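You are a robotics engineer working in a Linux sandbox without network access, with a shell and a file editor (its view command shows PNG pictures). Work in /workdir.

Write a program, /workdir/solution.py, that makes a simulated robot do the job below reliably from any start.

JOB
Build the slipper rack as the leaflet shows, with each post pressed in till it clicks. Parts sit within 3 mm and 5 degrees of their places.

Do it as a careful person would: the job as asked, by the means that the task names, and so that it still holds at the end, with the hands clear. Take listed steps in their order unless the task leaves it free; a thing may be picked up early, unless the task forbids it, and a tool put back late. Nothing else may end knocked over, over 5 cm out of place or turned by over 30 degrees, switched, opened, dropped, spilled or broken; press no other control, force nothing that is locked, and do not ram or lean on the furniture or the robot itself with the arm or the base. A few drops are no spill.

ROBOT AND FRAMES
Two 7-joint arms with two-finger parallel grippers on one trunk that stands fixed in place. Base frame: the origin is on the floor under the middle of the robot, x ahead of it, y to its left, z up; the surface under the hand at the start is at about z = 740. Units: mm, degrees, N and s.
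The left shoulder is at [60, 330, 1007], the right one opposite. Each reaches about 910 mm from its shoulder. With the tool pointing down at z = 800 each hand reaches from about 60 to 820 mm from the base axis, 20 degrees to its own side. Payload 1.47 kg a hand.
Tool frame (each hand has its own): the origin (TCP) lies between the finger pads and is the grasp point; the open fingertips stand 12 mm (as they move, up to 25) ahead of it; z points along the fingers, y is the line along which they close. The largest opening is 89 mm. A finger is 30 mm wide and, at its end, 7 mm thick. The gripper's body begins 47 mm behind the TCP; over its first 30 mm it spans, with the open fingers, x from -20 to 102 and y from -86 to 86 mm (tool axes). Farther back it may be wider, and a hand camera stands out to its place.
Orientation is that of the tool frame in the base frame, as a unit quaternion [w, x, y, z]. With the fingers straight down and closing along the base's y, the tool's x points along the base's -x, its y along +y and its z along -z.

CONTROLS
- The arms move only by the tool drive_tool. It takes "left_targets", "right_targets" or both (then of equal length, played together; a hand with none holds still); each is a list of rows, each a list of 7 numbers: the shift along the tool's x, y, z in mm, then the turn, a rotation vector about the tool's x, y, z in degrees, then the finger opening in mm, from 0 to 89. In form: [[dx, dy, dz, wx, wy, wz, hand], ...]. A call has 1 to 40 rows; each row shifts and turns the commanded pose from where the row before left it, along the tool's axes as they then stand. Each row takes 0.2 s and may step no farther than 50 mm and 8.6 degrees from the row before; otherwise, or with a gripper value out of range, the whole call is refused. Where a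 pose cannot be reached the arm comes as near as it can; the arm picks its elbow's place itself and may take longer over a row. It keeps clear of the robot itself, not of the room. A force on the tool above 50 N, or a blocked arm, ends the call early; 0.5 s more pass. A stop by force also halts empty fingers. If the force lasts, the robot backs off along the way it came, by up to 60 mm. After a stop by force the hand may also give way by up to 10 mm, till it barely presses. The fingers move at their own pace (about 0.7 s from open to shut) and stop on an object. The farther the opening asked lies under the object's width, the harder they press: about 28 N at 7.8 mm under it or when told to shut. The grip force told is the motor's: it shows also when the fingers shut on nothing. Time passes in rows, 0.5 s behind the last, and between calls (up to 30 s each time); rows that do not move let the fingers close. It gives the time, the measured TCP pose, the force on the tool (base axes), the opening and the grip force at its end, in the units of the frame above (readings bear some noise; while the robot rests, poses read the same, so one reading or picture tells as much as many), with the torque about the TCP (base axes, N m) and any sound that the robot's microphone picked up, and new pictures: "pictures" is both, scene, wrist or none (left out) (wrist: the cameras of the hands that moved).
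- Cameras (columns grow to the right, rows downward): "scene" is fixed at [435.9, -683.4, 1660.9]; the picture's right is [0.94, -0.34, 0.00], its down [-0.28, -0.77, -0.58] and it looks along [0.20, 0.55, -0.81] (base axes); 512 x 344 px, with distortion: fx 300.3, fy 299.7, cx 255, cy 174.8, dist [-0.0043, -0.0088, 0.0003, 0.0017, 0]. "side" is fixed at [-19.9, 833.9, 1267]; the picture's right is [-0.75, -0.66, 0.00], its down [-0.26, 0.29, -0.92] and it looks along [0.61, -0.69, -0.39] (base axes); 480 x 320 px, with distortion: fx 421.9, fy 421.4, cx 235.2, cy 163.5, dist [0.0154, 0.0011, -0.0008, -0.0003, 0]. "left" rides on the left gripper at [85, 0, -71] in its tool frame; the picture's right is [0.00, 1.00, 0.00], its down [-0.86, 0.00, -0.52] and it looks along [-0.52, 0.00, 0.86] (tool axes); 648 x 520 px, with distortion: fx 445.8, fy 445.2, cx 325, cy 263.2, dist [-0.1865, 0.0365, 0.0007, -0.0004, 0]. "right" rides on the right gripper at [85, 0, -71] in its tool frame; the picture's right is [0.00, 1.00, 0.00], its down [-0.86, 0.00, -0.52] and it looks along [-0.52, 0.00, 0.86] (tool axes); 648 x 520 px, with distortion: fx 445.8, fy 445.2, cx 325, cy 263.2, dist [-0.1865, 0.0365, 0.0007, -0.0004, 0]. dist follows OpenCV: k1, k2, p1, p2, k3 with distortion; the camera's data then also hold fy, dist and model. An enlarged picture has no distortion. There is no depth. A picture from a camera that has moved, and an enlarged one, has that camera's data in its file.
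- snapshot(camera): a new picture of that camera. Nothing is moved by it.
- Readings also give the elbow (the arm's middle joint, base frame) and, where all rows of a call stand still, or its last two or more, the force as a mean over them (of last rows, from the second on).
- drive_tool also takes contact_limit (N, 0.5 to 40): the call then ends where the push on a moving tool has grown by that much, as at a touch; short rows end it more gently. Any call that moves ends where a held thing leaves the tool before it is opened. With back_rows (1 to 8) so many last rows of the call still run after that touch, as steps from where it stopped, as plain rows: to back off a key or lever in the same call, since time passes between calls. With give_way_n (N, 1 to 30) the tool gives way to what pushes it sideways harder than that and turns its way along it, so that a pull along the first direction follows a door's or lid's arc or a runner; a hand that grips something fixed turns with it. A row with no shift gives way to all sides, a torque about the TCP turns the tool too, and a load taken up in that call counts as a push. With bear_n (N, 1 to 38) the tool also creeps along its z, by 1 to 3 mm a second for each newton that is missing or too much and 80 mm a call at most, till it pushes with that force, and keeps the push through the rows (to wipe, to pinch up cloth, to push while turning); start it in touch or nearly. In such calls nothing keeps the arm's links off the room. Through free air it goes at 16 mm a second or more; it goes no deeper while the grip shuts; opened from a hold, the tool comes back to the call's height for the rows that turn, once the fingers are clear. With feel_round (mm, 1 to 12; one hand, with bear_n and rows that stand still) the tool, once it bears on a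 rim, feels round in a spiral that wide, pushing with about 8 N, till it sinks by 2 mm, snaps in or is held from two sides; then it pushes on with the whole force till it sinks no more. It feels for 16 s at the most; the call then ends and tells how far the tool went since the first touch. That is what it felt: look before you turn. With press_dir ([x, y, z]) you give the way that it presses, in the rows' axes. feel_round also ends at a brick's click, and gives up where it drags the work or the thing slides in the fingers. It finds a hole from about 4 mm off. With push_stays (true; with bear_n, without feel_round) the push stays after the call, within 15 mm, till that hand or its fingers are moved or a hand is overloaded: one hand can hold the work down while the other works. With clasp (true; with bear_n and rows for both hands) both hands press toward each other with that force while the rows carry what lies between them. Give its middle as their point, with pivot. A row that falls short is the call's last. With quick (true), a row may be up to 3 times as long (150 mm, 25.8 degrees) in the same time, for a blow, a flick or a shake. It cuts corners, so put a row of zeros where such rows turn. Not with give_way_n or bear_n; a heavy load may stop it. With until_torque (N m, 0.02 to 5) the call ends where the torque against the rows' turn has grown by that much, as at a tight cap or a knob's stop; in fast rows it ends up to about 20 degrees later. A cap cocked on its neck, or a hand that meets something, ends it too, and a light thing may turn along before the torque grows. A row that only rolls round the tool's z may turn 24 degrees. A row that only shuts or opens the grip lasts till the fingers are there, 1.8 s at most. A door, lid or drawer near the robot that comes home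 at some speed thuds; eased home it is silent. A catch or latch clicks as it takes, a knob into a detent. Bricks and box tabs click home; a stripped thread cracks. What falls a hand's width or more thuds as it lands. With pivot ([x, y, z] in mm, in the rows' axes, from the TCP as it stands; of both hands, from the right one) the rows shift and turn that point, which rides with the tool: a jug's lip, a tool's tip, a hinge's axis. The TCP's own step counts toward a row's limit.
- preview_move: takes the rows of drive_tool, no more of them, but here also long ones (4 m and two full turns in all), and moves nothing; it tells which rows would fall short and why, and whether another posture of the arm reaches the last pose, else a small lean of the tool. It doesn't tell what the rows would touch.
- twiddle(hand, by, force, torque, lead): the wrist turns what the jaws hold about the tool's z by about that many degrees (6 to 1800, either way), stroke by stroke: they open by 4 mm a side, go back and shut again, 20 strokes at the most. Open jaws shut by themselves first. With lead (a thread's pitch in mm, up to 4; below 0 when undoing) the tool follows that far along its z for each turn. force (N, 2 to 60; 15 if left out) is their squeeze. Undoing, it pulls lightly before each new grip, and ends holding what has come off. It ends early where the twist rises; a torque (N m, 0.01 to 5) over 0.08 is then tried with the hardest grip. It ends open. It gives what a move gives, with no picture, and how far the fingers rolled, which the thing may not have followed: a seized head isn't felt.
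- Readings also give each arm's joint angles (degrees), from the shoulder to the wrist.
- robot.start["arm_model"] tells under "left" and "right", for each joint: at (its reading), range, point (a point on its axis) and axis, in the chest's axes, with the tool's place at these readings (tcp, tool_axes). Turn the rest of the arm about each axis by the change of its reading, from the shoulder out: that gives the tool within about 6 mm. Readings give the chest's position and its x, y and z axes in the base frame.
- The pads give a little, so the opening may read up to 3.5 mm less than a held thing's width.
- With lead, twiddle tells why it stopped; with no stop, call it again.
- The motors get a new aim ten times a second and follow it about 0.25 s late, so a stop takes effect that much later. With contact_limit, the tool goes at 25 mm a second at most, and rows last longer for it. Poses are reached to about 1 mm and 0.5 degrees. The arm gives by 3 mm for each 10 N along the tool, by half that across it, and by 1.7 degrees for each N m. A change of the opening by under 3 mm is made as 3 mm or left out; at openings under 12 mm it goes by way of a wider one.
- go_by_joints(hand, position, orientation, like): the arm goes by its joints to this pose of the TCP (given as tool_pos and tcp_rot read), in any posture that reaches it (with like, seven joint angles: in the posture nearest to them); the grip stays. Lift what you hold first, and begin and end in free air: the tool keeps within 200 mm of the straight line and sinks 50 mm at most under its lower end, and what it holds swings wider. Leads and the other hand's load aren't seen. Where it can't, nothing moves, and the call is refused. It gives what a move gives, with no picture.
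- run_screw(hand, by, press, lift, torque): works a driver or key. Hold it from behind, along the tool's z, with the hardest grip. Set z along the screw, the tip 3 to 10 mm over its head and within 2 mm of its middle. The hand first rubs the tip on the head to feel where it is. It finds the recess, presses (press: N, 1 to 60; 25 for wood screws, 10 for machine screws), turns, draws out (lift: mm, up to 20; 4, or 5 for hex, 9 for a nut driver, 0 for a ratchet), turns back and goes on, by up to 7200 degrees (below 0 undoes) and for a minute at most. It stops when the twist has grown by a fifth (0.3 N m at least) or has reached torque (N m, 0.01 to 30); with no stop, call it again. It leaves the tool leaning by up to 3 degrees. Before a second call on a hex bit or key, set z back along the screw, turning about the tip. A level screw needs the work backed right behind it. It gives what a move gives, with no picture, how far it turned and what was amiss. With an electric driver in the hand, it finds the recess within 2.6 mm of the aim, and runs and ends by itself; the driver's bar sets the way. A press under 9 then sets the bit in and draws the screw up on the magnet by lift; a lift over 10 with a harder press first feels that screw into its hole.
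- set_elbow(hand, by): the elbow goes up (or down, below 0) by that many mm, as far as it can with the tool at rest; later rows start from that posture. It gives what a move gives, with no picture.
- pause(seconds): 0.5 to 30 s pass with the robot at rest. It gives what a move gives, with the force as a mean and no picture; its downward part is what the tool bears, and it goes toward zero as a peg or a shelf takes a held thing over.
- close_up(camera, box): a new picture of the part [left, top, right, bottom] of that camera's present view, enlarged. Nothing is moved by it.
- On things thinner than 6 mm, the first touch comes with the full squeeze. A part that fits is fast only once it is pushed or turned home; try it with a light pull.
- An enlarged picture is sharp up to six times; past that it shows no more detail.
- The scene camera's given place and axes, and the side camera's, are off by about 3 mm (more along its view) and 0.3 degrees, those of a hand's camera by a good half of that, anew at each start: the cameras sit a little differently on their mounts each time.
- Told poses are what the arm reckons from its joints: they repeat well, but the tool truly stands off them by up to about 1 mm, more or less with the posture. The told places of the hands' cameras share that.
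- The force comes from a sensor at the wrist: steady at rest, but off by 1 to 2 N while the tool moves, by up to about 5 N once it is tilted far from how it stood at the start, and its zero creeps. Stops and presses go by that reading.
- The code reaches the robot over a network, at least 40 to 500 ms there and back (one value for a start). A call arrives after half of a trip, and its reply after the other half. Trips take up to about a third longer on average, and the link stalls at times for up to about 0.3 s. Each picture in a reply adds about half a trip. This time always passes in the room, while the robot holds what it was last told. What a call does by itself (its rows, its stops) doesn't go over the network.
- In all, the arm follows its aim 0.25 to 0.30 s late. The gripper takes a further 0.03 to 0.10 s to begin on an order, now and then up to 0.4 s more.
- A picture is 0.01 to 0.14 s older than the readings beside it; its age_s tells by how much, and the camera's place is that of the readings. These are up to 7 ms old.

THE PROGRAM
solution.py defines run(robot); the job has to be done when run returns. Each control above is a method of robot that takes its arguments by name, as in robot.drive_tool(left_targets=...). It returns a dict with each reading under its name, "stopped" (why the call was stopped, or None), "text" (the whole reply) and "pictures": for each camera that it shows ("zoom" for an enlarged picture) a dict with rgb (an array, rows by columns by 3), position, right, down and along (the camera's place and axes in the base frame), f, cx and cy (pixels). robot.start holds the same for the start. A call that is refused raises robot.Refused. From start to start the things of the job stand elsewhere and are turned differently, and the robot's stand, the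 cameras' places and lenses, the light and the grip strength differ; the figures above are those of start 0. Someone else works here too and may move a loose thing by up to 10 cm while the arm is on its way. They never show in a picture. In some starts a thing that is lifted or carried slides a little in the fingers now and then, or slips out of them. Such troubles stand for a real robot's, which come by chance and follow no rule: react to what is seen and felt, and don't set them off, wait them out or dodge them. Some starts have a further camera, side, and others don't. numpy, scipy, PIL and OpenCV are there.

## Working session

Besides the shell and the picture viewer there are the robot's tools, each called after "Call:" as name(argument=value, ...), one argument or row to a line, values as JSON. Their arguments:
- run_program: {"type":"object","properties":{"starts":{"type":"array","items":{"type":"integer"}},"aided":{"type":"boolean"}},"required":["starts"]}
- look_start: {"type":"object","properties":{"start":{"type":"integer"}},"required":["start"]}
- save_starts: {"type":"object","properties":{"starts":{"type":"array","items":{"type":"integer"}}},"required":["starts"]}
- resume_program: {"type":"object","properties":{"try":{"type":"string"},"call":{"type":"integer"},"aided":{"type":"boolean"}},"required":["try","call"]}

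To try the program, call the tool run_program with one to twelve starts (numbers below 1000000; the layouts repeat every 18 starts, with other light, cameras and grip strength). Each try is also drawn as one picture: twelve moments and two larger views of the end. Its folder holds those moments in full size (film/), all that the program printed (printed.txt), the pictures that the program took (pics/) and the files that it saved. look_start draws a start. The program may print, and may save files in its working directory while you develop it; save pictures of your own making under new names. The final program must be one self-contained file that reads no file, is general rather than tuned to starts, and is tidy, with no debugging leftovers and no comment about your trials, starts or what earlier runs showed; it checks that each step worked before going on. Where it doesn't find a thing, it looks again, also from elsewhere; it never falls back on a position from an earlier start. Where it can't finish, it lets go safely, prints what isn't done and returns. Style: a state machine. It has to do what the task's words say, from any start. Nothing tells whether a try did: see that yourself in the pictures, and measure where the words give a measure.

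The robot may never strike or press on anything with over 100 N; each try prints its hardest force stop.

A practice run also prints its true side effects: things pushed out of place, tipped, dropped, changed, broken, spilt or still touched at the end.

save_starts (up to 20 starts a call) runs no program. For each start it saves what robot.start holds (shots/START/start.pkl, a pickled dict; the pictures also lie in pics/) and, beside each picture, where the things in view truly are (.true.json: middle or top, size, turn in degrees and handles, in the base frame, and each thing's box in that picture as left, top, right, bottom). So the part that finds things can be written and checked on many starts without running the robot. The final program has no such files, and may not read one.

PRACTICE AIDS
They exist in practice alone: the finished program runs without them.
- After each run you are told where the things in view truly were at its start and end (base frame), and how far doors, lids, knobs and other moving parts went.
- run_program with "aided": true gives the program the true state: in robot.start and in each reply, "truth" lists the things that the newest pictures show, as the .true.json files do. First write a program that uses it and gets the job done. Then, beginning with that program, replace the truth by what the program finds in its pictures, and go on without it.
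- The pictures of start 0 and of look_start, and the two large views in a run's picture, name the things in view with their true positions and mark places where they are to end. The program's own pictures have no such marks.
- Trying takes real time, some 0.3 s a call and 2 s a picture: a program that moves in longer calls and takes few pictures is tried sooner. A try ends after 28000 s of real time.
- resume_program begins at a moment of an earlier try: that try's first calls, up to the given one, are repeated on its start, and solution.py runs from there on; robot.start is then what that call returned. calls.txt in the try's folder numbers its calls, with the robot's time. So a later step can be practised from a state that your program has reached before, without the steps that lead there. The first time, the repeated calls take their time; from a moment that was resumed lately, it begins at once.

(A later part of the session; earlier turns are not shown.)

```bash
cd /workdir && cat src/g_builder.py | head -420
```

```text
# ---------------------------------------------------------------------------------------------
# The job, as a state machine: each state is a method that returns the next one
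# ---------------------------------------------------------------------------------------------

SURVEY_EYES = {"right": [(610, -420, 1260), (610, -140, 1260)],
               "left": [(580, 170, 1260), (570, 530, 1260), (800, 420, 1200)]}
SURVEY_SHIFTS = [(0, 0, 0), (-70, 90, 0), (60, -90, -20)]
RACK_COLOURS = ["black", "teal", "pink", "cap"]
HOVER = 12.0            # of a part over its seat
PRESS_FORCES = (16, 26, 32, 38, 38, 38)     # on a post, one after the other until it clicks
MOST_TRIES = 4          # at seating a part, before it is put back
MOST_TROUBLES = 16      # since the last part was built in


def first_of(results):
    return next(filter(None, results), None)


class Builder:
    def __init__(self, robot):
        self.left, self.right = Arm(robot, "left"), Arm(robot, "right")
        self.table = None
        self.base = None
        self.site = None        # where the base is to stand
        self.fixtures = []
        self.loose = []
        self.strays = []        # loose parts that may lie any way
        self.built = {}         # the part in each filled place
        self.unpressed = []     # parts that are in their places, but not known to be home
        self.move = None
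        self.failed_grasps = []
        self.calibrated = False
        self.unsure = False     # whether the table has to be looked over again
        self.troubles = 0

    def run(self, state):
        while state:
            try:
                state = state()
            except Trouble as trouble:
                state = self.recover(trouble)

    # What is where

    def rack(self):
        return [self.base, *self.built.values()] if self.base else []

    def bodies(self, without=None):
        return [body for body in (*self.fixtures, *self.loose, *self.rack()) if body is not without]

    def others(self):
        return self.bodies(self.move.part)

    def ready(self, *shapes):
        return [part for part in self.loose if part.shape in shapes and part not in self.strays]

    def wanted(self, shape):
        return sum(place.shape is shape and place not in self.built for place in PLACES)

    def missing(self, shape):
        return max(0, self.wanted(shape) - sum(part.shape is shape for part in self.loose))

    def next_places(self):
        """The free places of the first step that is not done."""
        return first_of([place for place in step if place not in self.built] for step in STEPS) or []

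    def slots(self, shape):
        fixture, slots = (self.fixtures[0], HOLDER_SLOTS) if shape is POST else (self.fixtures[1], CRADLE_SLOTS)
        return [fixture.pose @ Pose(slot) for slot in slots]

    def free_slots(self, shape):
        return [slot for slot in self.slots(shape)
                if all(length(part.pose.p - slot.p) > 25 for part in self.ready(shape))]

    def arm_for(self, shape):
        return self.right if shape is ROD else self.left

    def shift_rack(self, motion):
        for body in self.rack():
            body.pose = motion @ body.pose

    def use(self, arm):
        """Gets the other arm out of the way."""
        (self.right if arm is self.left else self.left).park(self.bodies())
        return arm

    def go_on(self):
        if self.unsure:
            return self.survey
        if self.move and self.move.part in self.unpressed:
            return self.press
        if self.strays:
            return self.tidy
        return self.choose if self.built else self.arrange

    def once_more(self, state):
        """Goes to a state that makes up for a mishap, unless there have been too many."""
        self.troubles += 1
        return state if self.troubles <= MOST_TROUBLES else self.give_up

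    # States that prepare the work

    def survey(self):
        """Looks over the whole table, from other spots after each trouble, and finds the kit."""
        shift = SURVEY_SHIFTS[self.troubles % len(SURVEY_SHIFTS)]
        views = []
        for arm in (self.right, self.left):
            self.use(arm).park(self.bodies())
            views += [arm.look_from(eye_at(np.add(eye, shift)), self.bodies(), OPEN) for eye in SURVEY_EYES[arm.side]]
        self.take_stock(views)
        missing = [shape.name for shape in TOPS if self.missing(shape)]
        if missing and self.troubles < len(SURVEY_SHIFTS):
            raise Trouble(f"a {missing[0]} is not to be seen")
        self.unsure = False
        return self.go_on

    def take_stock(self, views):
        top = TopView(views, 18)
        if not self.built:
            self.table = TopView(views, 0).table()
        self.take_stock_of_rack(views, top)
        if not self.built:
            holders = find(views, top, HOLDER, "wood", self.table, 1, 0.4)
            rows = find(views, top, ROD_ROW, "steel", self.table, 1, 0.5)
            if not (holders and rows):
                raise Trouble("the posts and rods are not to be seen")
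            self.fixtures = [holders[0], Body(CRADLE, rows[0].pose)]
        posts, rods = ([Body(shape, slot) for slot in self.slots(shape)] for shape in (POST, ROD))
        disturbed = self.loose and self.troubles
        untouched = [part for part in self.ready(*TOPS) if not (self.move and part is self.move.part)]
        self.loose = [post for post in posts if presence(views, post, "cap", self.rack()) > 0.95]
        self.loose += [rod for rod in rods if presence(views, Body(ROD_SHINE, rod.pose), "steel", self.rack()) > 0.5]
        blanked = [view.without([*self.rack(), *self.loose]) for view in views]
        top = TopView(blanked, 18)
        for shape in SIDE_PIECES:
            self.loose += find(blanked, top, shape, shape.name, self.table, self.wanted(shape), 0.5)
        if not self.built:
            self.fixtures += find_leaflet(views, self.table, self.bodies())
        shifted = [part for part in self.loose if part.shape is not POST and not any(
            other.shape is part.shape and length(other.pose.p - part.pose.p) < 6 for other in untouched)]
        self.strays = shifted if disturbed else []
        for shape in filter(self.missing, TOPS):
            known = [body for body in self.bodies() if body.shape not in (HOLDER, CRADLE)]
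            found = find_lying(TopView([view.without(known) for view in views], 18), shape, self.table,
                               self.missing(shape))
            self.loose += found
            self.strays += found

    def take_stock_of_rack(self, views, top):
        found = [base.pose for base in find(views, top, BASE, "black", self.table, 1, 0.3 if self.built else 0.6)]
        if not self.built and found:
            self.base = Body(BASE, found[0])
            return
        if self.built:
            last = self.base.pose
            for pose in (last, *(level(pose.p, last.yaw + wrap(pose.yaw - last.yaw, 180)) for pose in found)):
                rack = [body.moved(pose @ last.inverse()) for body in self.rack()]
                fit = Fit(best_views(views, pose.p), rack, RACK_COLOURS, pose, FLAT)
                if fit.good(0.45):
                    self.shift_rack(fit.pose @ last.inverse())
                    return
        raise Trouble("the base is not to be seen")

    def arrange(self):
        """Clears a site that both arms reach, and takes the base there."""
        if self.site is None:
            movable = [piece for piece in self.ready(*SIDE_PIECES) if can_take(self.left, piece, self.bodies())]
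            fixed = [body for body in self.bodies(self.base) if body not in movable]
            self.site = choose_site(self.left, self.right, self.table, self.base, fixed, movable)
        base = Body(BASE, self.site)
        rack = [base, *(place.moved(self.site) for place in PLACES)]
        for piece in self.ready(*SIDE_PIECES):
            in_the_way = (footprint([piece], 14) & footprint([base], 0)).any()
            if in_the_way or can_take(self.left, piece, [piece]) and not can_take(self.left, piece, [piece, *rack]):
                self.move = self.plan_aside(piece)
                if self.move:
                    return self.locate
                if in_the_way:
                    self.site = None
                    raise Trouble(f"a {piece.shape.name} is in the base's way")
        off = self.site.inverse() @ self.base.pose
        if length(off.p) > 14 or abs(wrap(off.yaw, 180)) > 5:
            for arm in (self.left, self.right):
                self.move = plan_move(arm, self.base, grasps(self.base), alike(BASE, self.site), self.bodies(self.base))
                if self.move:
                    return self.locate
            self.site = None
            raise Trouble("the base cannot be taken to its site")
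        return self.choose if self.calibrated else self.calibrate

    def spare_poses(self, part):
        """Lists of poses in which a part may be laid aside as it lies, the best list first."""
        if part.shape is ROD:
            return [alike(ROD, slot) for slot in self.free_slots(ROD)]
        site = self.base.pose if self.built else self.site or self.base.pose
        taken = [*self.bodies(part), Body(Shape("site", [Box((-205, 205), (-130, 130), (0, 1))]), site)]
        ways = [lying(part.shape, turn(90 * Y if part.shape is POST else roll_of(part) * X))]
        if part.shape is POST and not has_fallen(part):
            ways = alike(POST, lying(POST, turn(30 * Y)))
        return [[spot @ level((0, 0, 0), yaw) @ way for yaw in (0, 180) for way in ways]
                for spot in spare_spots(self.left, self.table, taken, site)]

    def plan_aside(self, part, suits=None):
        """The move that lays a part aside, with the usual grasp if it can."""
        choices = [list(odd_grasps(part, self.failed_grasps))]
        if part not in self.strays:
            choices.insert(0, list(grasps(part)))
        return first_of(plan_move(self.arm_for(part.shape), part, options, goals, self.bodies(part), suits)
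                        for options, goals in itertools.product(choices, self.spare_poses(part)))

    def plan_into_rack(self, part):
        for place in self.next_places():
            move = plan_move(self.arm_for(part.shape), part, grasps(part, part.shape not in SIDE_PIECES),
                             alike(part.shape, self.base.pose @ place.pose), self.bodies(part))
            if move:
                move.place, move.goal = place, self.base.pose.inverse() @ move.goal
                return move
        return None

    def calibrate(self):
        """Works out how the hands' cameras sit, from views of the base from all round."""
        middle = self.base.pose.p
        for arm in (self.left, self.right):
            self.use(arm)
            outward = arm.outward(middle)
            poses = [Pose(middle + 70 * direction(outward + twist) + height * Z, hand_frame(outward + twist))
                     for twist, height in ((-100, 250), (0, 170), (100, 250))]
            poses += [eye_at(middle + height * Z, outward) for height in (300, 480)]
            views = [arm.look_from(pose, self.bodies(), OPEN) for pose in poses]
            calibration, share = calibrate(views, self.base.pose)
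            if share < 0.6:
                raise Trouble("the base is not where it was")
            arm.calibration = calibration
        self.calibrated = True
        return self.survey

    def choose(self):
        """Picks the next place to fill, in the leaflet's order, and the part and the grasp for it."""
        if not self.next_places():
            return self.inspect
        shape = self.next_places()[0].shape
        parts = sorted(self.ready(shape), key=self.urgency)
        self.move = first_of(map(self.plan_into_rack, parts))
        if self.move:
            return self.find_rack
        self.move = first_of(map(self.plan_aside, parts if shape in SIDE_PIECES else ()))
        return self.locate if self.move else self.drag

    def urgency(self, part):
        """Lowest for the parts that would hinder the next steps most."""
        hindered = [piece.pose.p for piece in self.loose if piece.shape is TEAL and part.shape is POST]
        return min([length(part.pose.p - self.base.pose.p) - 100, *(length(part.pose.p - p) for p in hindered)])

    # States that move one part

    def find_rack(self):
        """Measures the rack, which pressing shifts, with the hand turned as it will bring the part."""
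        move, arm = self.move, self.use(self.move.arm)
        hand = self.base.pose @ move.goal @ move.hold.inverse()
        top = skins(self.rack())[:, 2].max()
        eye = backed_off(Pose(self.base.pose.p + (top - TABLE_Z) / 2 * Z, hand.R), 260)
        view = arm.look_from(eye.shifted(max(0, top + 130 - eye.p[2]) * Z), self.bodies(), open_for(move.part.shape))
        self.fit_rack(view, self.base.pose, (6, 6, 0, 0, 0, 2))
        return self.locate

    def fit_rack(self, view, frame, spreads, blockers=()):
        fit = Fit([view], self.rack(), RACK_COLOURS, frame, spreads, blockers, 14)
        if not (fit.good(0.4, 25) if blockers else fit.good(0.5)):
            raise Trouble("the rack is not where it was")
        self.shift_rack(fit.motion)

    def locate(self):
        """Measures the part from just above, with the hand turned as it will take it."""
        move, part = self.move, self.move.part
        arm = self.use(move.arm)
        grasp = part.pose @ move.grasp
        if part.shape is ROD:
            eye = self.over_rod_end(grasp, part.pose)
        elif part.shape is BASE:
            eye = grasp @ Pose((70, 0, -250))
        else:
            eye = backed_off(grasp, 55 if part.shape is POST else 75)
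        view = arm.look_from(eye, self.bodies(), open_for(part.shape))
        colours = {POST: ["wood", "cap"], ROD: ["steel"], BASE: ["black"], TEAL: ["teal"], PINK: ["pink"]}[part.shape]
        spreads = {POST: (3, 3, 0, 0, 0, 0.3), ROD: (0, 3, 0, 0, 0, 0.1)}.get(part.shape, FLAT)
        group = [part]
        if part.shape is POST:
            group = [body for body in (*self.fixtures, *self.loose) if body.shape in (HOLDER, POST)]
        looks = [Body(ROD_SHINE, part.pose)] if part.shape is ROD else group
        fit = Fit([view], looks, colours, part.pose, spreads, [body for body in self.bodies() if body not in group], 22)
        if not fit.good(0.4 if part.shape is POST else 0.5, 25):
            raise Trouble(f"the {part.shape.name} is not where it was")
        for body in group:
            body.pose = fit.motion @ body.pose
        if part.shape is ROD:
            part.pose = by_its_end(view, part.pose)
        if part.shape in SIDE_PIECES:
            contrast = notch_contrast([view], part.pose)
            if min(abs(contrast), notch_marks([view], part.pose, 0)) < NOTCHED or not fit.good(0.6):
                raise Trouble(f"the {part.shape.name} does not stand upright")
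            if contrast < 0:
                part.pose = part.pose @ level((0, 0, 0), 180)
                return self.once_more(self.go_on)
        move.home = part.pose
        return self.grasp

    @staticmethod
    def over_rod_end(hand, rod):
        """The hand shifted to where its camera has a rod's nearer end in view."""
        end = rod.p - ROD_HALF * rod.R[:, 0] * np.sign(rod.R[:, 0] @ hand.R[:, 0])
        return Pose(end - hand.R @ (25, 0, 85), hand.R)

    def grasp(self):
        move, arm, part = self.move, self.move.arm, self.move.part
        grasp, held = part.pose @ move.grasp, Body(part.shape, move.hold)
        arm.travel(backed_off(grasp, 50), self.bodies(), open_to_take(part))
        if arm.winding > MOST_WINDING:
            arm.travel(backed_off(grasp, 50), self.bodies())
        if arm.feel(grasp, 8, 4.0) or length(arm.pose.p - grasp.p) < 3:
            arm.set_grip(SHUT)
        if arm.grip != SHUT or abs(arm.opening - width_of(held)) > (7.5 if part in self.strays else 3.5):
            self.failed_grasps.append(grasp.p)
            arm.set_grip(open_to_take(part))
            arm.slide(backed_off(arm.pose, 50))
            raise Trouble(f"the fingers did not get hold of the {part.shape.name}")
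        arm.held = held
        arm.slide(arm.pose.shifted(40 * Z), step=8.0)
        if has_fallen(part) and can_hand_over(held) and abs(arm.opening - width_of(held)) < 1.5:
            return self.turn_over
        return self.align if move.place else self.set_down

    def set_down(self):
        """Stands the held part on the table, or back in its holder."""
        move, arm, part = self.move, self.move.arm, self.move.part
        goal = move.goal @ arm.held.pose.inverse()
        if part.shape not in (POST, ROD) and part not in self.strays:
            half = part.shape.skin[:, 0].max()
            view = arm.look_from(goal.shifted(goal.R @ (half - 75, 55, 0) + (half + 60) * Z), self.others())
            view = view.without([arm.held.moved(view.tool)], 25).without(self.others(), 8)
            if is_taken(view, Body(part.shape, move.goal), self.table):
                raise Trouble(f"something lies where the {part.shape.name} is to stand")
        arm.travel(goal.shifted(55 * Z), self.others())
        if arm.feel(goal.shifted(8 * Z), 7, 4.0):
            arm.feel(goal.shifted(-3 * Z), 6, 1.5)
        if arm.pose.p[2] > goal.p[2] + (45 if part in self.strays else 12):
            raise Trouble(f"something is under the {part.shape.name}")
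        part.pose = move.goal
        self.let_go(arm)
        return self.go_on

    @staticmethod
    def let_go(arm):
        opening, arm.held = open_for(arm.held.shape), None
        arm.set_grip(opening)
        arm.rise(45)

    def align(self):
        """Measures the held part and its seat in one picture, from close beside the seat."""
        move, arm, shape = self.move, self.move.arm, self.move.part.shape
        seat = self.base.pose @ move.goal
        hand = seat @ arm.held.pose.inverse()
        if shape is ROD:
            eye = self.over_rod_end(hand, seat)
        else:
            aside = hand.R[:, 1] * np.sign(hand.R[:, 1] @ (self.base.pose.p - seat.p)) * (-34 if shape is POST else 45)
            eye = hand.shifted(aside + (DEPTHS[shape] + HOVER + 4) * Z)
        view = arm.look_from(eye, self.others())
        self.fit_rack(view, Pose(seat.p, self.base.pose.R), (3, 3, 0, 0, 0, 0.3), [self.measure_held(arm, view)])
        return self.insert

    def measure_held(self, arm, view):
        """Where the held part is. It may have slid in the fingers, and tilted if it did not go in before."""
        shape, pose = arm.held.shape, view.tool @ arm.held.pose
        if shape is ROD:
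            return Body(ROD, pose)
        if shape is POST:
            pose = by_its_cap(view, pose)
            looks, colours, slides, doubt = POST_ENDS, ["cap", "bright"], (0,), 1
        else:
            looks, colours, slides, doubt = shape, [shape.name], (0, 10, 20) if self.move.tries else (0,), 4
        spreads = (0.8, 0.5, doubt, 0.15, 3.0 if self.move.tries else 0.3, 0.1)
        guesses = [pose.shifted(-slide * Z) for slide in slides]
        fits = [Fit([view], [Body(looks, guess)], colours, view.tool, spreads, reach=30) for guess in guesses]
        fit, guess = max(zip(fits, guesses), key=lambda result: result[0].share)
        if fit.good(0.4, 20):
            pose = fit.motion @ guess
        arm.held = Body(shape, view.tool.inverse() @ pose)
        return Body(shape, pose)

    def insert(self):
        """Lowers the held part onto its seat, and lets the chamfers lead it in."""
        move, arm, shape = self.move, self.move.arm, self.move.part.shape
        seat = self.base.pose @ move.goal
        hand, depth = seat @ arm.held.pose.inverse(), DEPTHS[shape]
        over = hand.shifted((depth + HOVER) * Z)
        height = max(over.p[2], arm.pose.p[2])
        arm.slide(*(pose.shifted((height - pose.p[2]) * Z) for pose in (arm.pose, over)), over)
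        arm.slide(hand.shifted((depth + 6) * Z), step=3.0)
        arm.clicked = False
        arm.follow(arm.trace([hand.shifted((depth + 4) * Z), hand.shifted(-2 * Z)], 2.0), contact_limit=4)
        for _ in range(3):
            before = arm.pose.p[2]
            if before - hand.p[2] < 4:
                break
            arm.bear(9, 4)
            if before - arm.pose.p[2] < 0.5:
                break
        if shape is ROD and arm.pose.p[2] - hand.p[2] > 2:
            arm.wiggle(3 * seat.R[:, 0])
        if arm.force[2] > 3:
            arm.bear(1, 3)
        if arm.pose.p[2] - hand.p[2] > depth - 7 and shape is not ROD:
            arm.slide(over)
            move.tries += 1
            if move.tries < MOST_TRIES:
                return self.align
            raise Trouble(f"the {shape.name} does not go in")
        move.part.pose = seat
        self.loose.remove(move.part)
        self.strays = [part for part in self.strays if part is not move.part]
```

```bash
cd /workdir && sed -n 420,640p src/g_builder.py
```

```text
        self.strays = [part for part in self.strays if part is not move.part]
        self.built[move.place] = move.part
        self.unpressed.append(move.part)
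        self.let_go(arm)
        return self.press

    def take_out(self, place):
        """Counts the part in a place as loose again."""
        part = self.built.pop(place)
        self.unpressed = [other for other in self.unpressed if other is not part]
        self.loose.append(part)

    def press(self):
        """Presses the part home with the shut fingertips, a post until it clicks, and feels how high it stands."""
        move, arm, part = self.move, self.move.arm, self.move.part
        touch = plan_press(arm, part, self.bodies())
        arm.travel(touch.shifted(22 * Z), self.bodies(), SHUT)
        arm.slide(touch.shifted(12 * Z))
        unloaded = arm.force
        if arm.feel(touch.shifted(-6 * Z), 5, 1.5) and (arm.force - unloaded)[2] < 2:
            self.take_out(move.place)
            raise Trouble(f"the {part.shape.name} is not in its place")
        if part.shape is POST:
            for force in PRESS_FORCES:
                if not arm.clicked:
                    arm.bear(force, 5)
            if not arm.clicked:
                arm.call([np.r_[-Z @ arm.told.R, 0, 0, 0]] * 5)
        else:
            arm.bear(10, 5)
        proud = arm.pose.p[2] - touch.p[2]
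        arm.bear(1, 6 if part.shape is POST else 3)
        arm.rise(25)
        move.tries += 1
        if arm.clicked if part.shape is POST else proud < 3:
            self.unpressed.remove(part)
            self.troubles = 0
            return self.go_on
        if move.tries > MOST_TRIES:
            return self.choose if proud < 3 else self.give_up
        if proud < 3:
            return self.press
        self.take_out(move.place)
        part.pose = part.pose.shifted(proud * Z)
        return self.grasp

    # States after a trouble

    def recover(self, trouble):
        print(f"Trouble: {trouble}.")
        self.unsure = True
        return self.report if self.troubles > MOST_TROUBLES + 1 else self.once_more(self.withdraw)

    def withdraw(self):
        """Lifts a hand that is low. What it holds is put back, so that the table can be looked over again."""
        for arm in (self.left, self.right):
            if arm.pose.p[2] < 1050:
                arm.rise(60)
            if arm.held and arm is not self.move.arm:
                self.lay_down(arm)
        return self.put_back if self.move and self.move.arm.held else self.survey

    def lay_down(self, arm):
        """Lowers what a hand holds onto a free spot until it rests, and lets go of it."""
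        spot = freest_spot(arm, self.table, self.others())
        arm.cross(Pose(spot + 220 * Z, hand_frame(arm.outward(spot))), self.others())
        arm.feel(arm.pose.shifted((TABLE_Z - arm.pose.p[2]) * Z), 5, 5.0)
        self.let_go(arm)

    def put_back(self):
        """Takes the held part back. Where that keeps failing, it is left wherever it comes to rest, as a stray."""
        move, arm, part = self.move, self.move.arm, self.move.part
        if move.returns > 1 and part not in (self.base, *self.strays):
            self.strays.append(part)
        if part is self.base:
            spots = [move.home, *alike(BASE, self.site)]
        elif part not in self.strays:
            spots = [move.home, *(itertools.chain(*self.spare_poses(part)) if part.shape in SIDE_PIECES else ())]
        elif part.shape is POST and not has_fallen(part) and not move.returns:
            spots = [move.home]
        else:
            spots = [*itertools.chain(*self.spare_poses(part)), move.home]
        obstacles = skins(self.others())
        spots = [spot for spot in spots if can_release(arm, arm.held, spot, obstacles)] or spots
        move.place, move.goal = None, spots[move.returns % len(spots)]
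        move.returns += 1
        return self.set_down

    def tidy(self):
        """Takes a close look at each stray part, and sets out to lay it as it is wanted. A post waits for its turn."""
        for part in list(self.strays):
            if part.shape is POST and all(place.shape is not POST for place in self.next_places()):
                continue
            self.examine(part)
            if self.lies_ready(part):
                self.strays.remove(part)
                continue
            self.move = has_fallen(part) and self.plan_aside(part, can_hand_over) or self.plan_aside(part)
            if self.move:
                return self.once_more(self.grasp)
        return self.choose if self.built else self.arrange

    def drag(self):
        """Drags the next part, which cannot be grasped where it lies, into the open under the shut fingertips."""
        shape = self.next_places()[0].shape
        parts = [part for part in self.loose if part.shape is shape and (part in self.strays or shape in SIDE_PIECES)]
        for part, arm in itertools.product(parts, (self.left, self.right)):
            plan = plan_drag(arm, self.arm_for(shape), part, self.table, self.bodies(part))
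            if plan:
                touch, shift = plan
                self.use(arm).travel(touch.shifted(25 * Z), self.bodies(), SHUT)
                if not arm.feel(touch.shifted(-8 * Z), 4, 1.5):
                    arm.wipe(shift, 6)
                arm.rise(40)
                self.unsure = True
                return self.once_more(self.survey)
        raise Trouble(f"no {shape.name} can be taken to its place")

    def turn_over(self):
        """Sets a fallen part upright in the left hand: the right hand takes it by one end and passes it back."""
        left, right, part = self.left, self.right, self.move.part
        onward = self.plan_onward(part)
        (offering, taking), (retaking, giving) = plan_meeting(right, left.held, onward.hold)
        left.travel(offering, self.others())
        in_the_air = [Body(hand_shape(MEETING_OPENING), offering), left.held.moved(offering)]
        right.travel(backed_off(taking, 60), [*self.others(), *in_the_air], MEETING_OPENING)
        self.hand_over(left, right, taking, offering @ left.held.pose)
        left.slide(backed_off(retaking, 75))
        right.slide(giving)
        self.hand_over(right, left, retaking, retaking @ onward.hold)
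        self.move, part.pose = onward, onward.home
        right.park(self.others())
        return self.align if onward.place else self.put_back

    def plan_onward(self, part):
        """The move of a fallen part as if it had stood upright: a post in the holder, a side piece on the table."""
        if part.shape is POST:
            move = first_of(self.plan_into_rack(Body(POST, slot)) for slot in self.free_slots(POST))
            if not move:
                raise Trouble("no post can be taken to its place")
            move.part = part
            return move
        move, point = copy.copy(self.move), np.array(GRIPS[part.shape][0])
        move.hold = move.hold @ Pose(point, turn(-roll_of(part) * X)) @ Pose(-point)
        move.home = level(np.r_[(part.pose @ point)[:2], TABLE_Z], part.pose.yaw)
        return move

    @staticmethod
    def hand_over(giver, taker, grasp, pose):
        """Passes the part that is at a pose from one hand to the other."""
        shape = giver.held.shape
        taker.feel(grasp, 8, 4.0)
        taker.set_grip(SHUT)
        if taker.opening < GRIPS[shape][2] - 3:
            taker.set_grip(MEETING_OPENING)
            taker.slide(backed_off(grasp, 75))
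            raise Trouble(f"the {taker.side} hand did not get hold of the {shape.name}")
        taker.held, giver.held = Body(shape, grasp.inverse() @ pose), None
        giver.set_grip(MEETING_OPENING)
        giver.slide(backed_off(giver.pose, 75))

    def examine(self, part):
        arm, middle = self.use(self.arm_for(part.shape)), part.pose @ middle_of(part.shape)
        others = self.bodies(part)
        around = skins([part, *(body for body in others if body.shape in (BASE, *TOPS))])
        top = around[length((around - middle)[:, :2]) < 70, 2].max()
        eye = np.r_[middle[:2], top + (350 if part.shape is ROD else 250)]
        across = unit(np.cross(Z, long_axis(part)))
        views = [arm.look_from(eye_at(eye + side * 60 * across, arm.outward(middle)), self.bodies(), OPEN)
                 for side in SIGNS]
        part.pose = measure_stray(views, part, [body for body in others if body.shape not in (HOLDER, CRADLE)])

    def lies_ready(self, part):
        """Whether a part lies as it did in the kit; if so, it gets that very pose."""
        poses = [level(np.r_[part.pose.p[:2], TABLE_Z], part.pose.yaw)]
        if part.shape is ROD:
            slots = [slot @ Pose((np.clip((slot.inverse() @ part.pose.p)[0], -12, 12), 0, 0))
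                     for slot in self.free_slots(ROD)]
            poses = [pose for slot in slots for pose in alike(ROD, slot)]
        for pose in poses:
            if length(pose @ part.shape.skin - part.skin()).max() < 7:
                part.pose = pose
                return True
        return False

    # Ends

    def inspect(self):
        """Looks whether the top tier lies as it should."""
        arm = self.use(self.right)
        view = arm.look_from(eye_at(self.base.pose.p + 560 * Z, arm.outward(self.base.pose.p)), self.bodies(), OPEN)
        self.fit_rack(view, self.base.pose, FLAT)
        for place in STEPS[-1]:
            if presence([view], Body(ROD_SHINE, self.built[place].pose), "steel", ()) < 0.3:
                self.take_out(place)
                raise Trouble("a rod has left its place")
        return self.finish

    def give_up(self):
        for arm in (self.left, self.right):
            if arm.held:
                self.lay_down(arm)
        return self.finish

    def finish(self):
        for arm in (self.right, self.left):
            arm.park(self.bodies())
        return self.report

    def report(self):
        undone = [f"{self.wanted(shape)} x {shape.name} not in place" for shape in TOPS if self.wanted(shape)]
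        undone += [f"a {part.shape.name} not pressed home" for part in self.unpressed]
        print("Not done: " + ", ".join(undone) + "." if undone else "The rack is built.")


def run(robot):
    builder = Builder(robot)
    builder.run(builder.survey)
```

```bash
cd /workdir && cat src/f_planning.py src/b_parts.py
```

```text
# ---------------------------------------------------------------------------------------------
# Planning
# ---------------------------------------------------------------------------------------------

MEETING = np.array([450.0, 0.0, 1100.0])      # where the hands meet to set a fallen part upright
MEETING_OPENING = 48
SHIFTS = {POST: (0, -20, 20), ROD: (0, -40, 40, -75, 75, -110, 110, -140, 140),
          TEAL: (0, -21, 21, -42, 42), PINK: (0, -21, 21, -42, 42)}


def open_for(shape):
    """The fingers' opening on the way to a part and away from it."""
    return 29 if shape in (ROD, BASE) else 32


def open_to_take(part):
    return open_for(part.shape) + 6 * (part.shape in SIDE_PIECES and has_fallen(part))


def width_of(held):
    """The width of a held part between the fingers."""
    on_its_side = held.shape in SIDE_PIECES and abs(held.pose.R[1, 2]) > 0.7
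    return BAR_HEIGHT - 4 if on_its_side else GRIPS[held.shape][2]


def clear_of_table(pose, opening):
    """The pose, backed off along the fingers as far as their tips need."""
    tips = pose @ grid([-15, 15], [-opening / 2 - 7, opening / 2 + 7], [fingertip_reach(opening)])
    return backed_off(pose, max(0, TABLE_Z + 2.5 - tips[:, 2].min()) / -pose.R[2, 2])


def grasps(part, roughly=True, shift=0.0, back=0.0):
    """The hand's poses for taking a part, each with the pose that the part then has in the hand, and a cost.

    The fingers turn a long part about its length until it lies roughly flat between them, so they may come at
    a roll where that is good enough. They may be shifted along the part, and held back from their usual depth.
    """
    point, depth, _ = GRIPS[part.shape]
    headings, pitches = bearing(long_axis(part)) + np.array([0, 180]), (0, 10, -10, 20, 30)
    rolls = (0, 12, -12, 22, -22, 32, -32) if roughly and part.shape is not BASE else (0,)
    if part.shape is POST and has_fallen(part):
        point = middle_of(POST)
    elif part.shape is POST:
        headings, pitches, rolls = range(0, 360, 15), (0, 10, 20, 30), (0,)
    for heading, pitch, roll in itertools.product(headings, pitches, rolls):
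        aim = part.pose @ point + shift * long_axis(part) * np.sign(long_axis(part) @ direction(heading))
        rolled = backed_off(Pose(aim, hand_frame(heading, pitch, roll)), depth + back)
        rolled = clear_of_table(rolled, open_to_take(part))
        square = backed_off(Pose(aim, hand_frame(heading, pitch)), length(rolled.p - aim))
        past_middle = fingertip_reach(SHUT) + 10 * abs(np.tan(np.radians(pitch))) - length(rolled.p - aim)
        if past_middle > 0.7 or part.shape in SIDE_PIECES and not has_fallen(part):
            yield rolled, square.inverse() @ part.pose, 0.12 * abs(shift) + 1.2 * back


def odd_grasps(part, failed):
    """The grasps for a part that may lie among others. Those near the spots of failed grasps cost more."""
    for shift, back in itertools.product(SHIFTS[part.shape], (0, 5, 10)):
        for grasp, hold, cost in grasps(part, True, shift, back):
            yield grasp, hold, cost + 25 * sum(length(grasp.p - spot) < 16 for spot in failed)


def alike(shape, pose):
    """The poses in which a part looks the same as in this one."""
    step = {POST: 20, ROD: 180, BASE: 180}.get(shape, 360)
    return [pose @ level((0, 0, 0), yaw) for yaw in range(0, 360, step)]


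class Move:
    """How an arm takes a part to a goal. With a place, the goal is given in the base's frame."""

    def __init__(self, arm, part, grasp, hold, goal):
        self.arm, self.part, self.hold, self.goal = arm, part, hold, goal
        self.grasp = part.pose.inverse() @ grasp
        self.home = part.pose
        self.place = None
        self.tries = 0
        self.returns = 0


def grasp_gap(arm, part, grasp, obstacles):
    return min(arm.clearance(backed_off(grasp, back), open_to_take(part), obstacles) for back in (0, 25))


def can_take(arm, part, bodies):
    obstacles = skins(bodies)
    return any(arm.strain(grasp) < 28 and grasp_gap(arm, part, grasp, obstacles) > 5 for grasp, *_ in grasps(part))


def can_release(arm, held, goal, obstacles):
    hand = goal @ held.pose.inverse()
    return arm.strain(hand) < np.inf and arm.clearance(hand, open_for(held.shape), obstacles) > 1.5


def plan_move(arm, part, options, goals, others, suits=None):
    """The least awkward way to take a part to one of the goals without touching the others, or None."""
    before, after = skins([part, *others]), skins(others)
    options = [(arm.strain(grasp) + cost, grasp, hold) for grasp, hold, cost in options]
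    best, least = None, np.inf
    for strain, grasp, hold in sorted(options, key=lambda option: option[0]):
        if strain >= least:
            break
        gap = grasp_gap(arm, part, grasp, before)
        if gap < 1.5 or suits and not suits(Body(part.shape, hold)):
            continue
        strain += 4 * max(0, 6 - gap)
        releases = [(arm.strain(goal @ hold.inverse()), goal) for goal in goals]
        for more, goal in sorted(releases, key=lambda release: release[0]):
            if strain + more >= least:
                break
            if arm.clearance(goal @ hold.inverse(), open_for(part.shape), after) > 3:
                best, least = Move(arm, part, grasp, hold, goal), strain + more
    return best


def touches(arm, point, headings, pitches):
    """The poses at which an arm's shut fingertips just touch a point from above, the least awkward first."""
    poses = []
    for heading, pitch in itertools.product(headings, pitches):
        frame = hand_frame(heading, pitch)
        poses.append(Pose(point - frame @ (-15 * np.sign(pitch), 0, fingertip_reach(SHUT)), frame))
    return sorted((pose for pose in poses if arm.strain(pose) < np.inf), key=arm.strain)


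def plan_press(arm, part, bodies):
    """The pose at which the shut fingertips just touch the top of a part."""
    top, obstacles = part.pose @ (0, 0, TOPS[part.shape]), skins(body for body in bodies if body is not part)
    headings = [heading_and_lean(arm.pose.R)[0]]
    if part.shape is POST:
        headings += list(arm.outward(top) + np.arange(-90, 91, 30))
    for pose in touches(arm, top, headings, (0, 10, 20, 30, -10)):
        if arm.clearance(pose.shifted(4 * Z), SHUT, obstacles) > 1:
            return pose
    raise Trouble(f"the top of the {part.shape.name} is out of reach")


def plan_drag(arm, taker, part, table, others):
    """Where an arm's fingertips touch a part, and how far they drag it so that the taker has room for it, or None.

    Round parts are dragged along their length only.
    """
    middle, skin, obstacles = part.pose @ middle_of(part.shape), part.skin(), skins(others)
    top = np.r_[middle[:2], skin[length((skin - middle)[:, :2]) < 18, 2].max()]
    ways = grid(bearing(long_axis(part)) + np.arange(0, 360, 30 if part.shape in SIDE_PIECES else 180), (50, 90, 150))
    shifts = direction(ways[:, 0]) * ways[:, 1:]
    worth = np.minimum(room_at(room_in(table & ~footprint(others, 0)), top + shifts), 70) - 0.05 * length(shifts)
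    worth += 0.5 * np.minimum(taker.slack(top + shifts, -Z), 20)
    inland = room_at(room_in(table), skin + shifts[:, None]).min(1) > 5
    poses = touches(arm, top, arm.outward(top) + np.arange(-90, 91, 30), (10, 20, 30, 40))

    def gap(shift):
        return min(body.distance(skin + shift).min() for body in others)

    for shift in shifts[inland][np.argsort(-worth[inland])]:
        path = np.outer(np.linspace(0, 1, 11), shift)
        if min(map(gap, path)) > min(gap(0), 0) - 2:
            for pose in poses:
                if arm.strain(pose.shifted(shift)) < np.inf and all(
                        arm.clearance(pose.shifted(step + 3 * Z), SHUT, obstacles) > 1 for step in path):
                    return pose, shift
    return None


def end_grips(held):
    """The poses, in the holding hand's frame, at which the other hand can take a part by one end.

    That is a post's peg, or a side piece's boss on the side of the holding hand's camera.
    """
    if held.shape is POST:
        point, inward, across = (0, 0, PEG_LENGTH - 2), long_axis(held), Y
    else:
        end = np.sign(long_axis(held)[0])
        point = (end * (HALF_WIDTH + 10), 0, held.shape.skin[:, 2].max() / 2)
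        inward, across = -end * long_axis(held), held.pose.R[:, 1]
    return [Pose(held.pose @ point, squared(np.c_[np.cross(s * across, inward), s * across, inward])) for s in SIGNS]


def can_hand_over(held):
    hand = hand_shape(MEETING_OPENING)
    return all(grip.R[0, 2] < 0 and hand.distance(grip @ hand.skin).min() > 10 for grip in end_grips(held))


def plan_meeting(right, held, wanted):
    """How a fallen part gets from its pose in the left hand to the wanted one, by way of the right hand.

    Gives the poses of the left and the right hand for passing it over, and those for passing it back.
    """
    grips = end_grips(held)
    first = Pose(MEETING, hand_frame(-90, 45 + bearing(-grips[0].R[::2, 2]) / 2))
    if held.shape is POST:
        second = Pose(MEETING, turn(-bearing(-wanted.R[::-2, 2]) / 2 * Z) @ hand_frame(0, 0, -90))
        post = second @ wanted
        taking = min((first @ grip for grip in grips), key=lambda pose: abs(right.twist(pose)))
        return (first, taking), (second, Pose(post @ (0, 0, PEG_LENGTH - 2), hand_frame(bearing(post.R[:, 2]), 90)))
    ways = [(first @ grip, first @ wanted @ held.pose.inverse() @ grip) for grip in grips]
    taking, giving = min(ways, key=lambda poses: max(abs(right.twist(pose)) for pose in poses))
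    return (first, taking), (first, giving)


def room_at(room, points):
    return sample(room, cells_of(points))


def least_effort(arm, points, along, pitches):
    """How awkward it is to work at the points, with the fingers pitched outward along these directions."""
    outward = unit((points - arm.shoulder) * (1, 1, 0))
    along = outward if along is None else along * np.sign((along * outward).sum(-1, keepdims=True))
    efforts = []
    for pitch in np.radians(pitches):
        slack = arm.slack(points, np.sin(pitch) * along - np.cos(pitch) * Z)
        efforts.append(np.degrees(pitch) + np.maximum(0, 40 - slack) + 20 * np.maximum(0, 18 - slack))
    return np.min(efforts, axis=0)


def choose_site(left, right, table, base, fixed, loose):
    """A place for the base where the arms reach the whole rack and the fewest loose parts are in the way."""
    sites = np.vstack([[*base.pose.p[:2], base.pose.yaw], grid(np.arange(420, 700, 8), np.arange(-150, 350, 8),
                                                               np.arange(0, 180, 6))])
    along = direction(sites[:, 2])
    across = np.cross(Z, along)

    def at(x, y, height=0.0):
        return np.c_[sites[:, :2], np.full(len(sites), TABLE_Z + height)] + x * along + y * across

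    top = STEPS[-1][0].pose.p[2] + 50
    cost = sum(0.5 * least_effort(left, at(x, y, top - 15), None, (0, 10, 20)) for x, y in CORNERS)
    cost += sum(least_effort(left, at(s * HALF_LENGTH, 0, top), across, (0, 10)) for s in SIGNS)
    cost += sum(0.3 * least_effort(right, at(0, y, top), along, (0, 10, 20)) for y in NOTCHES)
    rim = np.stack([at(x, y) for x in span(HALF_LENGTH, 30) for y in span(HALF_WIDTH, 30)])
    cost += 20 * np.maximum(0, 29 - room_at(room_in(table), rim).min(0))
    room = room_at(room_in(~footprint(fixed, 0)), rim).min(0)
    cost += 20 * np.maximum(0, 38 - room) + 0.4 * np.maximum(0, 75 - room)
    for part in loose:
        room = room_at(room_in(~footprint([part], 0)), rim).min(0)
        cost += 14 * (room < 36) + 6 * (room < 70)
    cost[0] -= 8
    x, y, yaw = sites[np.argmin(cost)]
    return level((x, y, TABLE_Z), yaw)


def spare_spots(arm, table, taken, site):
    """Free spots far from the site for a long part. It lies across the arm, so that it can be taken either way."""
    spots = grid(np.arange(380, 720, 10), np.arange(-100, 800, 10), [TABLE_Z], np.arange(-45, 46, 15))
    middles, swerves = spots[:, :3], spots[:, 3]
    yaws = bearing((middles - arm.shoulder).T) + 90 + swerves
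    free = room_in((room_in(table) > 12) & ~footprint(taken, 0))
    room = np.min([room_at(free, middles + x * direction(yaws)) + 0.1 * abs(x) for x in (-80, -40, 0, 40, 80)], axis=0)
    slack, inland = arm.slack(middles + 100 * Z, -Z), room_at(room_in(table), middles)
    worth = np.minimum(room, 46) + 0.06 * length(middles - site.p) - 0.12 * np.abs(swerves)
    worth += 0.1 * np.minimum(inland, 170) + 0.08 * np.minimum(slack, 130)
    worth[(room < 34) | (slack < 30)] = -np.inf
    poses = []
    while len(poses) < 8 and worth.max() > -np.inf:
        best = worth.argmax()
        poses.append(level(middles[best], yaws[best]))
        worth[length(middles - middles[best]) < 30] = -np.inf
    return poses


def freest_spot(arm, table, bodies):
    """The spot within an arm's reach that is farthest from the bodies and from the table's edges."""
    spots = grid(np.arange(380, 720, 10), np.arange(-700, 800, 10), [TABLE_Z])
    room = room_at(room_in(table & ~footprint(bodies, 0)), spots)
    return spots[np.argmax(room * (arm.slack(spots + 200 * Z, -Z) > 30))]


# ---------------------------------------------------------------------------------------------
# The parts. A part's z points up as it stands in the rack, and its x runs along its length.
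# ---------------------------------------------------------------------------------------------

TABLE_Z = 740.0
HALF_LENGTH, HALF_WIDTH = 150.0, 75.0       # from the rack's middle to its posts
BOSS_RADIUS = 13.5
BASE_HEIGHT, BASE_ROD_HEIGHT = 26.0, 15.0
POST_LENGTH, PEG_LENGTH, CAP_RADIUS = 112.0, 17.0, 8.6
TEAL_HEIGHT, BAR_HEIGHT = 42.0, 28.0
POST_IN_SIDE = 20.0                         # how deep a post's top sits in a side piece
ROD_HALF, ROD_RADIUS = 154.0, 6.5
SHINE_RADIUS = 3.8                          # a rod's flanks mirror the table, so only this much of it stands out
SHINE_LIFT = 3.5                            # how far over the axis of a lying rod or post its shine seems to be
ROD_IN_SIDE = 23.5                          # height of a rod's axis over a side piece's underside
NOTCHES = (-42.0, 0.0, 42.0)
SIGNS = (-1, 1)


def upright(x, y, low, high, radius, colour):
    return Cylinder((x, y, low), (x, y, high), radius, colour)


def side_piece(colour, boss):
    """Its origin is under its middle, and its notches open towards +y. A boss is a list of heights and radii."""
    blocks = [(-64, -49.2), (-34.8, -7.2), (7.2, 34.8), (49.2, 64)]
    return Shape(colour, [upright(s * HALF_WIDTH, 0, 0, *size, colour) for s in SIGNS for size in boss]
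                 + [Box((-64, 64), (-8.5, -4.8), (5, BAR_HEIGHT), colour),
                    Box((-64, 64), (-8.5, 8.5), (5, ROD_IN_SIDE - ROD_RADIUS), colour)]
                 + [Box(xs, (-8.5, 8.5), (5, BAR_HEIGHT), colour) for xs in blocks])


CORNERS = [(sx * HALF_LENGTH, sy * HALF_WIDTH) for sx in SIGNS for sy in SIGNS]
BASE = Shape("base", [upright(x, y, 0, BASE_HEIGHT, BOSS_RADIUS, "black") for x, y in CORNERS]
             + [upright(x, y, 0, 8, 14.5, "black") for x, y in CORNERS]
             + [Box((s * HALF_LENGTH - 8, s * HALF_LENGTH + 8), (-64, 64), (6, 24), "black") for s in SIGNS]
             + [Cylinder((-142, y, BASE_ROD_HEIGHT), (142, y, BASE_ROD_HEIGHT), ROD_RADIUS, None) for y in NOTCHES])
POST = Shape("post", [upright(0, 0, 0, 2, 5.5, "black"),
                      upright(0, 0, 2, PEG_LENGTH, 7.0, "black"),
                      upright(0, 0, PEG_LENGTH, PEG_LENGTH + 4, 9.5, "black"),
                      upright(0, 0, PEG_LENGTH + 4, POST_LENGTH - 1.2, 9.5, "steel"),
                      upright(0, 0, POST_LENGTH - 0.1, POST_LENGTH, CAP_RADIUS, "cap")])
POST_SHINE = Shape("post", [*POST.solids[:3], upright(0, 0, PEG_LENGTH + 4, POST_LENGTH - 1.2, 5.5, "steel")])
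POST_ENDS = Shape("post", [upright(0, 0, PEG_LENGTH + 4, PEG_LENGTH + 5, 9.5, "bright"),
                           upright(0, 0, PEG_LENGTH + 5, POST_LENGTH - 1.2, 9.5, "steel"), POST.solids[-1]])
ROD = Shape("rod", [Cylinder((-ROD_HALF, 0, 0), (ROD_HALF, 0, 0), ROD_RADIUS)])
ROD_SHINE = Shape("rod", [Cylinder((-ROD_HALF, 0, 0), (ROD_HALF, 0, 0), SHINE_RADIUS, "steel")])
TEAL = side_piece("teal", [(TEAL_HEIGHT, BOSS_RADIUS)])
PINK = side_piece("pink", [(BAR_HEIGHT - 4, BOSS_RADIUS), (BAR_HEIGHT - 1, BOSS_RADIUS - 1.5)])
SIDE_PIECES = (TEAL, PINK)

HOLDER = Shape("holder", [Box((-100, 100), (-42, 42), (0, 22), "wood")])
HOLDER_SLOTS = [(x, y, 3.0) for x in (-75, -25, 25, 75) for y in (-25, 25)]
CRADLE = Shape("cradle", [Box((s * 100 - 11, s * 100 + 11), (-126, 126), (0, 23)) for s in SIGNS])
CRADLE_SLOTS = [(0.0, y, 22.0) for y in (-100, -60, -20, 20, 60, 100)]
ROD_ROW = Shape("rods", [Cylinder((-ROD_HALF, y, z), (ROD_HALF, y, z), SHINE_RADIUS, "steel")
                         for _, y, z in CRADLE_SLOTS])

# For each part: its shape as it stands out when it lies on the table, and its main colour.
LOOKS = {POST: (POST_SHINE, "steel"), ROD: (ROD_SHINE, "steel"), TEAL: (TEAL, "teal"), PINK: (PINK, "pink")}
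# For each part: the point that the fingers close on, how far before it the TCP stands, and its width there.
GRIPS = {BASE: ((0, 0, BASE_ROD_HEIGHT), 13, 13), POST: ((0, 0, POST_LENGTH - 22), 9, 19), ROD: ((0, 0, 0), 8, 13),
         TEAL: ((0, 0, 16), 12, 17), PINK: ((0, 0, 16), 12, 17)}
TOPS = {POST: POST_LENGTH, ROD: ROD_RADIUS, TEAL: BAR_HEIGHT, PINK: BAR_HEIGHT}
DEPTHS = {POST: PEG_LENGTH, ROD: BAR_HEIGHT - ROD_IN_SIDE + ROD_RADIUS, TEAL: POST_IN_SIDE, PINK: POST_IN_SIDE}


def long_axis(part):
    return part.pose.R[:, 2 if part.shape is POST else 0]


def middle_of(shape):
    looks, colour = LOOKS[shape]
    return np.mean([solid.pose.p for solid in looks.solids if solid.colour == colour], axis=0)


def lying(shape, frame):
    """The pose of a part that is turned so and rests on a level top, with its middle over the origin."""
    return Pose(frame @ middle_of(shape) * (-1, -1, 0) - (shape.skin @ frame[2]).min() * Z, frame)


def ways_to_lie(shape):
    if shape is POST:
        return [lying(POST, turn(yaw * Z) @ turn(90 * Y)) for yaw in (0, 180)]
    return [lying(shape, turn(roll * X)) for roll in ((0,) if shape is ROD else (0, 180, 90, -90))]


def roll_of(piece):
    """How far a side piece is rolled about its length from standing, to the nearest quarter turn."""
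    return 90 * round(bearing(piece.pose.R[2, :0:-1]) / 90)


def has_fallen(part):
    """Whether a part has to be set upright before it can be built in."""
    if part.shape is POST:
        return part.pose.R[2, 2] < 0.8
    return part.shape in SIDE_PIECES and roll_of(part) != 0


def tier(socket_top, side):
    """Three of the leaflet's steps: posts, side pieces and rods, each with its place in the base's frame."""
    foot = socket_top - PEG_LENGTH
    deck = foot + POST_LENGTH - POST_IN_SIDE
    return [[Body(POST, Pose((x, y, foot))) for x, y in CORNERS],
            [Body(side, level((s * HALF_LENGTH, 0, deck), s * 90)) for s in SIGNS],
            [Body(ROD, Pose((0, y, deck + ROD_IN_SIDE))) for y in NOTCHES]]


LOWER_TIER = tier(BASE_HEIGHT, TEAL)
STEPS = LOWER_TIER + tier(LOWER_TIER[1][0].pose.p[2] + TEAL_HEIGHT, PINK)
PLACES = [place for step in STEPS for place in step]


def fingertip_reach(opening):
    """How far the fingertips stand ahead of the TCP."""
    return np.sqrt(55.0 ** 2 - (opening / 2 - 8.2) ** 2) - 29.6


def fingers(opening):
    tip, solids = fingertip_reach(opening), []
    for side in SIGNS:
        for out, zs in (((0, 7), (-17, 0)), ((0, 15), (-40, -17)), ((0, 27), (-52, -40)),
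                        ((0, 42), (-62, -52)), ((0, 52), (-95, -62))):
            solids.append(Box((-16, 16), side * (opening / 2 + np.array(out)), tip + np.array(zs)))
    return solids


@functools.lru_cache(maxsize=None)
def hand_shape(opening):
    return Shape("hand", fingers(opening) + [
        Box((-32, 32), (-53, 53), (-150, -44)),         # body
        Box((-61, -30), (-20, 20), (-115, -76)),        # box on the body's back
        Box((73, 109), (-18, 18), (-97, -58)),          # camera
        Box((30, 85), (-6, 6), (-125, -85)),            # camera's strut
        Cylinder((0, 0, -295), (0, 0, -150), 46)])      # wrist
```

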